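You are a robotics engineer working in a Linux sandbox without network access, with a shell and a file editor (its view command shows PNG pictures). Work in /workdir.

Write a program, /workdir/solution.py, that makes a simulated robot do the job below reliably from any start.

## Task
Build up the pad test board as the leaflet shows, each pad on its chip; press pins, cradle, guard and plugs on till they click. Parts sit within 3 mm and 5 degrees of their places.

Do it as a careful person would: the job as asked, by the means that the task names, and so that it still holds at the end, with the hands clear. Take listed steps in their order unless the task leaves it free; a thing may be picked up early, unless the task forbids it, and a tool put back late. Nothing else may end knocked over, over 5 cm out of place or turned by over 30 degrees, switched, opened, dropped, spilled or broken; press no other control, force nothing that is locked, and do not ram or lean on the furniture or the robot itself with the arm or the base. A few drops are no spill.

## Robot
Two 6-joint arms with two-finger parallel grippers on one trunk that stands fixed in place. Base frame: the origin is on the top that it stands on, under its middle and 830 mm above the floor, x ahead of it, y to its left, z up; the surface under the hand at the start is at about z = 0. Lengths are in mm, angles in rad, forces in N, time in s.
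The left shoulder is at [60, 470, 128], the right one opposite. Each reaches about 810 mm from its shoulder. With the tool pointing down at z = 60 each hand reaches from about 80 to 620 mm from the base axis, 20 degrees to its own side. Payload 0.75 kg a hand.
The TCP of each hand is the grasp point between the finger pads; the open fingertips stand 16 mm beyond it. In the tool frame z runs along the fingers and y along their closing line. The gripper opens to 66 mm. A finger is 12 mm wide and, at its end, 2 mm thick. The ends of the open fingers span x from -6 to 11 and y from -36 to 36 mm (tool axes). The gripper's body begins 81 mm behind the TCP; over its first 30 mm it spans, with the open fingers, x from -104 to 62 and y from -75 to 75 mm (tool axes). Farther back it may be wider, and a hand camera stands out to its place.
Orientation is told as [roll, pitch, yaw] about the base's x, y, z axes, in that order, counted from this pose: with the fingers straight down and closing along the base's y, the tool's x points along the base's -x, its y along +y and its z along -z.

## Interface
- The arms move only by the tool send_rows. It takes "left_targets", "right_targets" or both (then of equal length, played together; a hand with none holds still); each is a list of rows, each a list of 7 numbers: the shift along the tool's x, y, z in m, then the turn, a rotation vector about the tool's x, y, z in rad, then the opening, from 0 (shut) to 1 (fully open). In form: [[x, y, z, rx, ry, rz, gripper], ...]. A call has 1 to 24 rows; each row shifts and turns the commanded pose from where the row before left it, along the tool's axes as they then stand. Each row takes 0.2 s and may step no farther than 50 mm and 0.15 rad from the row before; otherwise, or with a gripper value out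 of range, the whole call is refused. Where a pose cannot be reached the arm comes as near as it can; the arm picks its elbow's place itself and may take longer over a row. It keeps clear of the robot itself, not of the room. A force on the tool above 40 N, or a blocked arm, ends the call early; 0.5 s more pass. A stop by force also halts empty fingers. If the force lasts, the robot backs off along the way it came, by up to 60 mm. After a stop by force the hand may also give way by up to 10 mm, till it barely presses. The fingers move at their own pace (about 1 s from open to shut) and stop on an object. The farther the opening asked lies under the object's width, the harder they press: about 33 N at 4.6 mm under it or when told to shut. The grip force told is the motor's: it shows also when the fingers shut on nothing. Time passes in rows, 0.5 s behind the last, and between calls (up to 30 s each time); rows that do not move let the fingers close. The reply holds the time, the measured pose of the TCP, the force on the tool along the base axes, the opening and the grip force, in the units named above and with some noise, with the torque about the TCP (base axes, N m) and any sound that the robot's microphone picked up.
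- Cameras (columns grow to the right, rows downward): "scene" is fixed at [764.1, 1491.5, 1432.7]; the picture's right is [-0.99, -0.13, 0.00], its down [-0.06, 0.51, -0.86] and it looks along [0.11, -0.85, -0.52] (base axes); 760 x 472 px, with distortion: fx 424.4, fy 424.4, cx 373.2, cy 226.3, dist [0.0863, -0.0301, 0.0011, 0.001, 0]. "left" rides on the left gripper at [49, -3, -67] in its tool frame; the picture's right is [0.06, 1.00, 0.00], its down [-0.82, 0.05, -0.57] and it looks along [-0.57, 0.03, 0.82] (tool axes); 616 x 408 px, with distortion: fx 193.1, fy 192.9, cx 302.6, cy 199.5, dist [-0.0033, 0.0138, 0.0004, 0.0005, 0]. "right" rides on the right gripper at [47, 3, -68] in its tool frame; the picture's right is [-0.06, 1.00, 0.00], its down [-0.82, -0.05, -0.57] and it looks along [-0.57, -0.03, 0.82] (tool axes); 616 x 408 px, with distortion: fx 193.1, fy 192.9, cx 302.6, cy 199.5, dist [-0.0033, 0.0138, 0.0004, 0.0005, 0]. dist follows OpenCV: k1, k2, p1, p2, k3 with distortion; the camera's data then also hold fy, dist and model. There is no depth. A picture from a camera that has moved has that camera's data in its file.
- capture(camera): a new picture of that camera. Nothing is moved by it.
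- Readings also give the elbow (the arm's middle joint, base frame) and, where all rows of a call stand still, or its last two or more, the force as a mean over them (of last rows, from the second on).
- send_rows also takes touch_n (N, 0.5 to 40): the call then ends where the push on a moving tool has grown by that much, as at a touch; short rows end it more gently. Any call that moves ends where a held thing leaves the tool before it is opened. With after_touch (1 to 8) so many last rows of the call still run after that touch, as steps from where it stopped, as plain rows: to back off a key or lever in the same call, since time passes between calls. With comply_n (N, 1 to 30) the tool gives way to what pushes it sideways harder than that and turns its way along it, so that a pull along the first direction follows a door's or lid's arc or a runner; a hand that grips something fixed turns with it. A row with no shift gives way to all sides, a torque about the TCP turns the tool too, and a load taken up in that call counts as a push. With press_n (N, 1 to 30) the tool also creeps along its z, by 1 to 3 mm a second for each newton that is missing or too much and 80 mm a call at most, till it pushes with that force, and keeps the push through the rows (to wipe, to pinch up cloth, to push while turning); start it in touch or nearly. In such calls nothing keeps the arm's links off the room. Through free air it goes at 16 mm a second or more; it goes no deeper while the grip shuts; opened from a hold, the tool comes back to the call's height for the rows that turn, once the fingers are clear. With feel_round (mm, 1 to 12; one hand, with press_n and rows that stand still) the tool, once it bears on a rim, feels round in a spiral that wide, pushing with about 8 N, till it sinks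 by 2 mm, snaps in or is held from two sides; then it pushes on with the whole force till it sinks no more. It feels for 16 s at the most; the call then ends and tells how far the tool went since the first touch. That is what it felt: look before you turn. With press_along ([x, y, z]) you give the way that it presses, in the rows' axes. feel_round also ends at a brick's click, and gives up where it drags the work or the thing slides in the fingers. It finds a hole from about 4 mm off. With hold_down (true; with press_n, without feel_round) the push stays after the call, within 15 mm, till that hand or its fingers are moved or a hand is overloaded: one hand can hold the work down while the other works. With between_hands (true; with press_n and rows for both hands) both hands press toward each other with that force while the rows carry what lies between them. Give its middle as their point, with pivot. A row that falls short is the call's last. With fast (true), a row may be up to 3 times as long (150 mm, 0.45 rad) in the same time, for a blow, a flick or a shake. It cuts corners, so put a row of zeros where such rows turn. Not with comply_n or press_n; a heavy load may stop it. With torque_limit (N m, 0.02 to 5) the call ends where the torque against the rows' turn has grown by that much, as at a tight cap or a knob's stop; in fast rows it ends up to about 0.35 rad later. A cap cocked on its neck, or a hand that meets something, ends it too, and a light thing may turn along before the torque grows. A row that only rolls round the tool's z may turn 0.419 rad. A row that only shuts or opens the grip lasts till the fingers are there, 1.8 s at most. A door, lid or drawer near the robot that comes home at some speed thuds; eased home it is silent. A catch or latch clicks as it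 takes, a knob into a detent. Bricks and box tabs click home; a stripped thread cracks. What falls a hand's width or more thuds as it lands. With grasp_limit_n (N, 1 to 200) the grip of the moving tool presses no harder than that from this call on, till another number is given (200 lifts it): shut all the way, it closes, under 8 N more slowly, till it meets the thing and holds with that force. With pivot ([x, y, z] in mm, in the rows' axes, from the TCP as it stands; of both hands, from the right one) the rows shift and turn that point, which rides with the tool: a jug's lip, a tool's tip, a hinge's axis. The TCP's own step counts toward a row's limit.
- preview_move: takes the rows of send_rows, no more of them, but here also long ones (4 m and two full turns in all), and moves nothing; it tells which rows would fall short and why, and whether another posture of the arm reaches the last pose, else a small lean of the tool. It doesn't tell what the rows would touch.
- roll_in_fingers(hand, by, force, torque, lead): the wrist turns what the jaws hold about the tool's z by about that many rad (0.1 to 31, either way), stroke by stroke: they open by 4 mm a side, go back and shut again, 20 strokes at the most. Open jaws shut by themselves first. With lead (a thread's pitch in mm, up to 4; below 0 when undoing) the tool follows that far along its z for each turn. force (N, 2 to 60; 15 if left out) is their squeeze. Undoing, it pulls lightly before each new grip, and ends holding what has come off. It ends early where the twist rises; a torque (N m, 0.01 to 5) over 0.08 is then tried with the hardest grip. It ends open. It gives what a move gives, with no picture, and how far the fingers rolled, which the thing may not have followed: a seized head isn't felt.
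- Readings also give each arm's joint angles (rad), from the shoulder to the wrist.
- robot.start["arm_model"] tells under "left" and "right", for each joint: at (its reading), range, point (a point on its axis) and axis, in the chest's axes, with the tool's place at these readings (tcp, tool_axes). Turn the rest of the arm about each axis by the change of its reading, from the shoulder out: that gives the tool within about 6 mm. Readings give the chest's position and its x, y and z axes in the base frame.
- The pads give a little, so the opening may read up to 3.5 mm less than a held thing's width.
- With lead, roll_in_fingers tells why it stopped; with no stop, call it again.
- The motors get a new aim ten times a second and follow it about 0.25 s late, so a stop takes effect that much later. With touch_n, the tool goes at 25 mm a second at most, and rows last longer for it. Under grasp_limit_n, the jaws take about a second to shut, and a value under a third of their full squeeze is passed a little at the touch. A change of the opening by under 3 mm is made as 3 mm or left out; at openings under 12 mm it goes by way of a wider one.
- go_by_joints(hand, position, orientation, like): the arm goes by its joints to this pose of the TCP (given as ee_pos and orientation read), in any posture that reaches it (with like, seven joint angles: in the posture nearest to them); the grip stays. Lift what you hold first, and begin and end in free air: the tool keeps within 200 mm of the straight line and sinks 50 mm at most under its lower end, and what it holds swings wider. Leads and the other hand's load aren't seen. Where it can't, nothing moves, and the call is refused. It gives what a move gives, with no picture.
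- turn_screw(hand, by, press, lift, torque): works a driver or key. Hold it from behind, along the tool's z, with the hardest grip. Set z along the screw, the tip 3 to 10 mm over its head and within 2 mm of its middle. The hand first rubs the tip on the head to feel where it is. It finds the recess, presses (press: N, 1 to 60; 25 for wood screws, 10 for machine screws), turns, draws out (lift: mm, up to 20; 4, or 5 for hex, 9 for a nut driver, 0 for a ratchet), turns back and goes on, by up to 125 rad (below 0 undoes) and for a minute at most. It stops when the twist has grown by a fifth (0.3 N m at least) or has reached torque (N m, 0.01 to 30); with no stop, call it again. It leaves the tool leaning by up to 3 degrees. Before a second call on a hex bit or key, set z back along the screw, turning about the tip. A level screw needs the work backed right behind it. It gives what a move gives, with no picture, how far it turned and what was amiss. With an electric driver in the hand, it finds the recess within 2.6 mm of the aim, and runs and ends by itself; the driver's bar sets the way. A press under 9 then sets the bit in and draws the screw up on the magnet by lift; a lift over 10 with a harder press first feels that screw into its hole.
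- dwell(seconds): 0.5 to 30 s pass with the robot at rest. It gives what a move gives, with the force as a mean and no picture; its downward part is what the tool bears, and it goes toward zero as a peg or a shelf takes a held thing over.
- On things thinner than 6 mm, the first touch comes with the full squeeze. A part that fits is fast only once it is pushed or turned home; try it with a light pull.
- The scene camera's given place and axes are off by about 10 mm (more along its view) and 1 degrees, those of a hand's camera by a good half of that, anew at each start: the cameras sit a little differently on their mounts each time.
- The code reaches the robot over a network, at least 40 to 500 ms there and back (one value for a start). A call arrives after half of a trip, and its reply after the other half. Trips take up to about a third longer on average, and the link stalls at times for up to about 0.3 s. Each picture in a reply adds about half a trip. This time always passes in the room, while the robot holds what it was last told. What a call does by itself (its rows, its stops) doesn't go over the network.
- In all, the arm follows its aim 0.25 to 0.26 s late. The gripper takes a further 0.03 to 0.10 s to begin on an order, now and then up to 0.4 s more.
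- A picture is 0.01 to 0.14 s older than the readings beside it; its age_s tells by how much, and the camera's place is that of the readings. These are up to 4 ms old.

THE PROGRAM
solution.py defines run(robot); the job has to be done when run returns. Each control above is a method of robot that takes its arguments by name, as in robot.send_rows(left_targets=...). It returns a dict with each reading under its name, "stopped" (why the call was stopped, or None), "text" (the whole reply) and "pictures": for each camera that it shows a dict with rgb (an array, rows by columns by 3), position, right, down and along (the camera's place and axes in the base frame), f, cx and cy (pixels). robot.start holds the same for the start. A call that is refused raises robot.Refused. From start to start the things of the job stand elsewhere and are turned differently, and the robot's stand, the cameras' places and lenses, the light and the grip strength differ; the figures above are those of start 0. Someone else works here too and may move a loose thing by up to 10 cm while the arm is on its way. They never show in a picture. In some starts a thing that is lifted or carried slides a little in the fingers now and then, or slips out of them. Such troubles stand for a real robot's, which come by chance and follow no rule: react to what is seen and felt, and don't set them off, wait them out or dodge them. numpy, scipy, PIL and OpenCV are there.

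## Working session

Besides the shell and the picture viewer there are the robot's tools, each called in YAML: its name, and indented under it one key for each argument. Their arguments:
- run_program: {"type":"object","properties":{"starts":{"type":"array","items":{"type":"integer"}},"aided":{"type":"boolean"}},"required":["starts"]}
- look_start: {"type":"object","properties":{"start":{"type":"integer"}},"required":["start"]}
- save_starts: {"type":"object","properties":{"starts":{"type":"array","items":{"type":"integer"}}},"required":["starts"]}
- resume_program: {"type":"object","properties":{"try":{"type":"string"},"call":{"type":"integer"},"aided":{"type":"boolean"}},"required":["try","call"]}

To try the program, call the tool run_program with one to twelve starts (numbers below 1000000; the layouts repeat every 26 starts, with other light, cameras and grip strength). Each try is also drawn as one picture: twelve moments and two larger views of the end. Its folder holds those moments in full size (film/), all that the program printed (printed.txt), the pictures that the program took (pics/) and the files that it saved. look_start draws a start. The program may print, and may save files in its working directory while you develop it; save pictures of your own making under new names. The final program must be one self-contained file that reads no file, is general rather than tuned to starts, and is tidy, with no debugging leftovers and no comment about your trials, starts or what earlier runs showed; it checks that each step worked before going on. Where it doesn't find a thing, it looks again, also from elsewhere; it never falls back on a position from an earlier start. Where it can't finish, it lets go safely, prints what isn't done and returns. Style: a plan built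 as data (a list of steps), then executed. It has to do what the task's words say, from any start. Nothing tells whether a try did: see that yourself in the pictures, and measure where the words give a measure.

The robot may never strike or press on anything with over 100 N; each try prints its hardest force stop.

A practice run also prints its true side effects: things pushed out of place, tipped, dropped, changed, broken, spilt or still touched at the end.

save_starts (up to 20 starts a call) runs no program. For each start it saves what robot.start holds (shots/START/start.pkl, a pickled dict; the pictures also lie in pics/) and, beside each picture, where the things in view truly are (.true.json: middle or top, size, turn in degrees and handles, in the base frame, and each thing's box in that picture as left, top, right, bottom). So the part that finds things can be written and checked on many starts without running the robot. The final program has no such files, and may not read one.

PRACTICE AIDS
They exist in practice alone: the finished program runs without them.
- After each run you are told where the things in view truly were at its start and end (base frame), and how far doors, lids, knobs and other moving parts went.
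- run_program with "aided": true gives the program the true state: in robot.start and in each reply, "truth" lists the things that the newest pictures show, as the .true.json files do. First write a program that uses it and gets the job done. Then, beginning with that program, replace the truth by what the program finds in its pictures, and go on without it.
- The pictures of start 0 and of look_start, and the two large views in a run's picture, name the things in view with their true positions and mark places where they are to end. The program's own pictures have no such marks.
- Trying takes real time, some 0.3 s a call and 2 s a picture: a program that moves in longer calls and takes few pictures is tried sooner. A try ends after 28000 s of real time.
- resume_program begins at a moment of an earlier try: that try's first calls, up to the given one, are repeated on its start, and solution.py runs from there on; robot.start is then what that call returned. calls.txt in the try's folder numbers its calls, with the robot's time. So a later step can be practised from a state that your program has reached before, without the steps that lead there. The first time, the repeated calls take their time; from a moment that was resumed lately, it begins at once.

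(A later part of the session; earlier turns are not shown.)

View /workdir/v/fin.png

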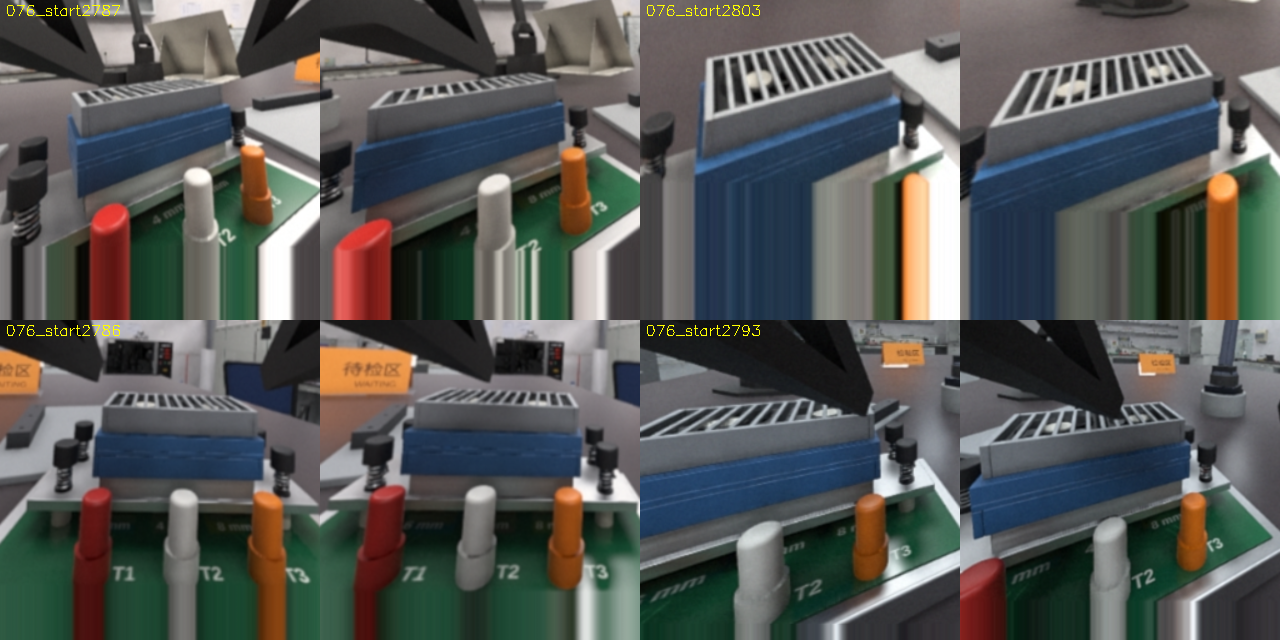

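View /workdir/v/a.png

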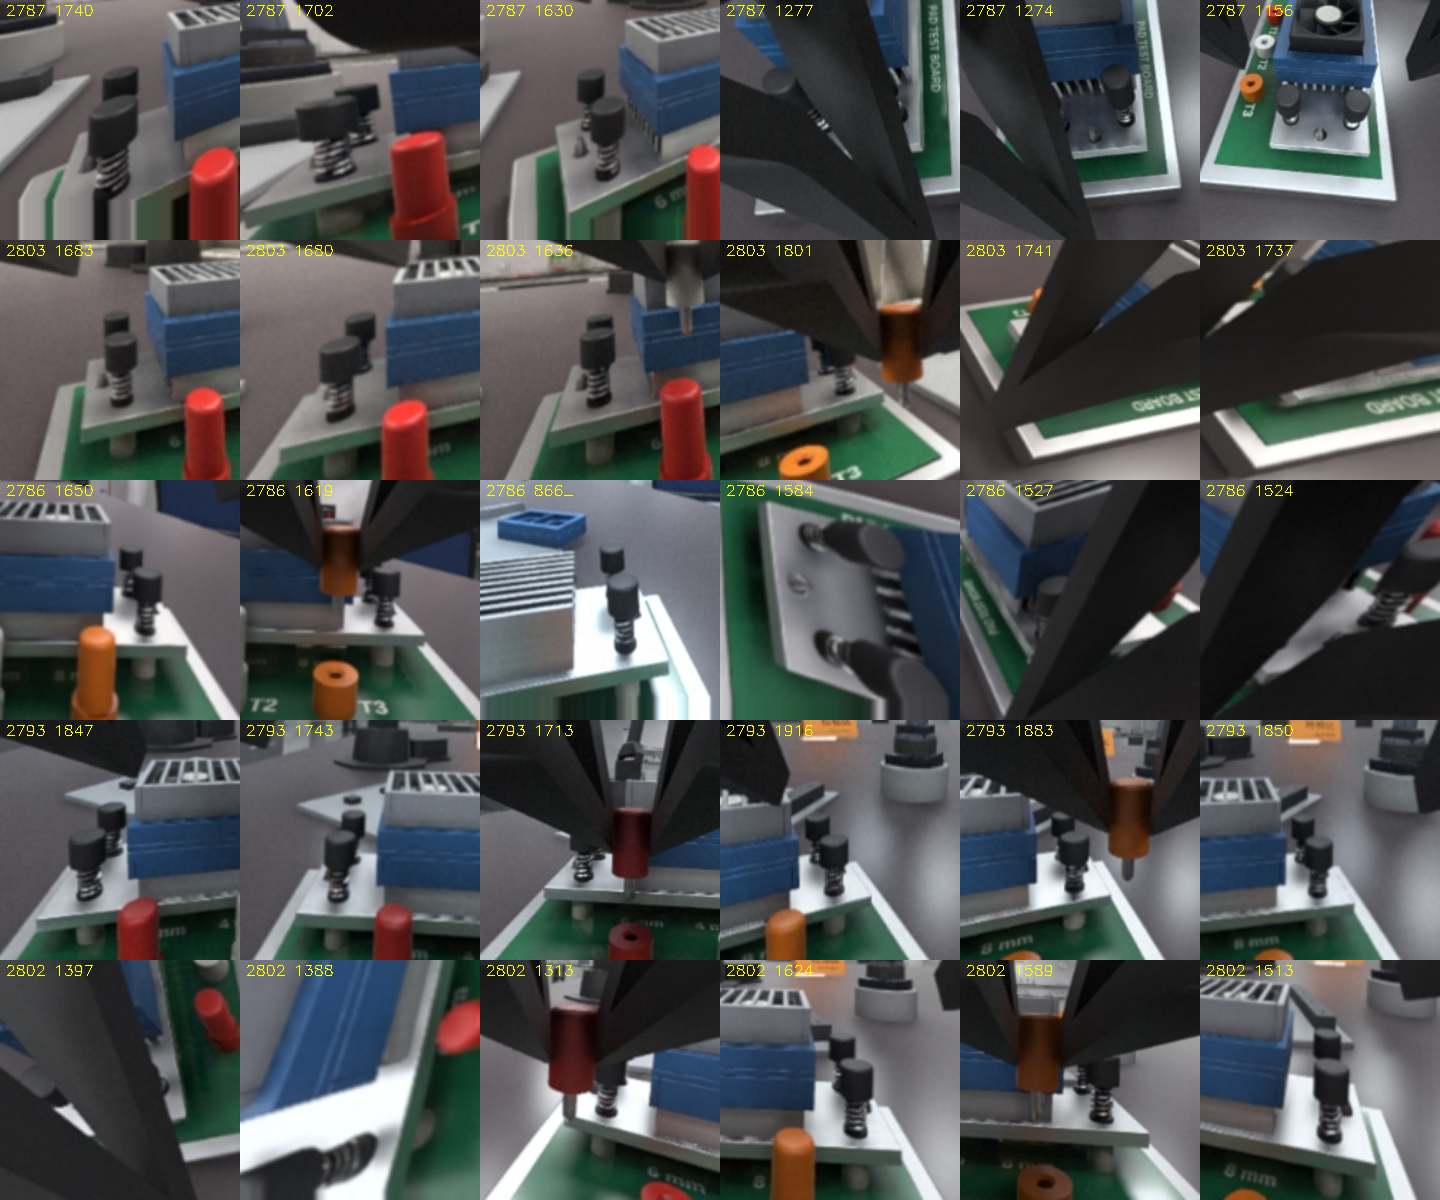

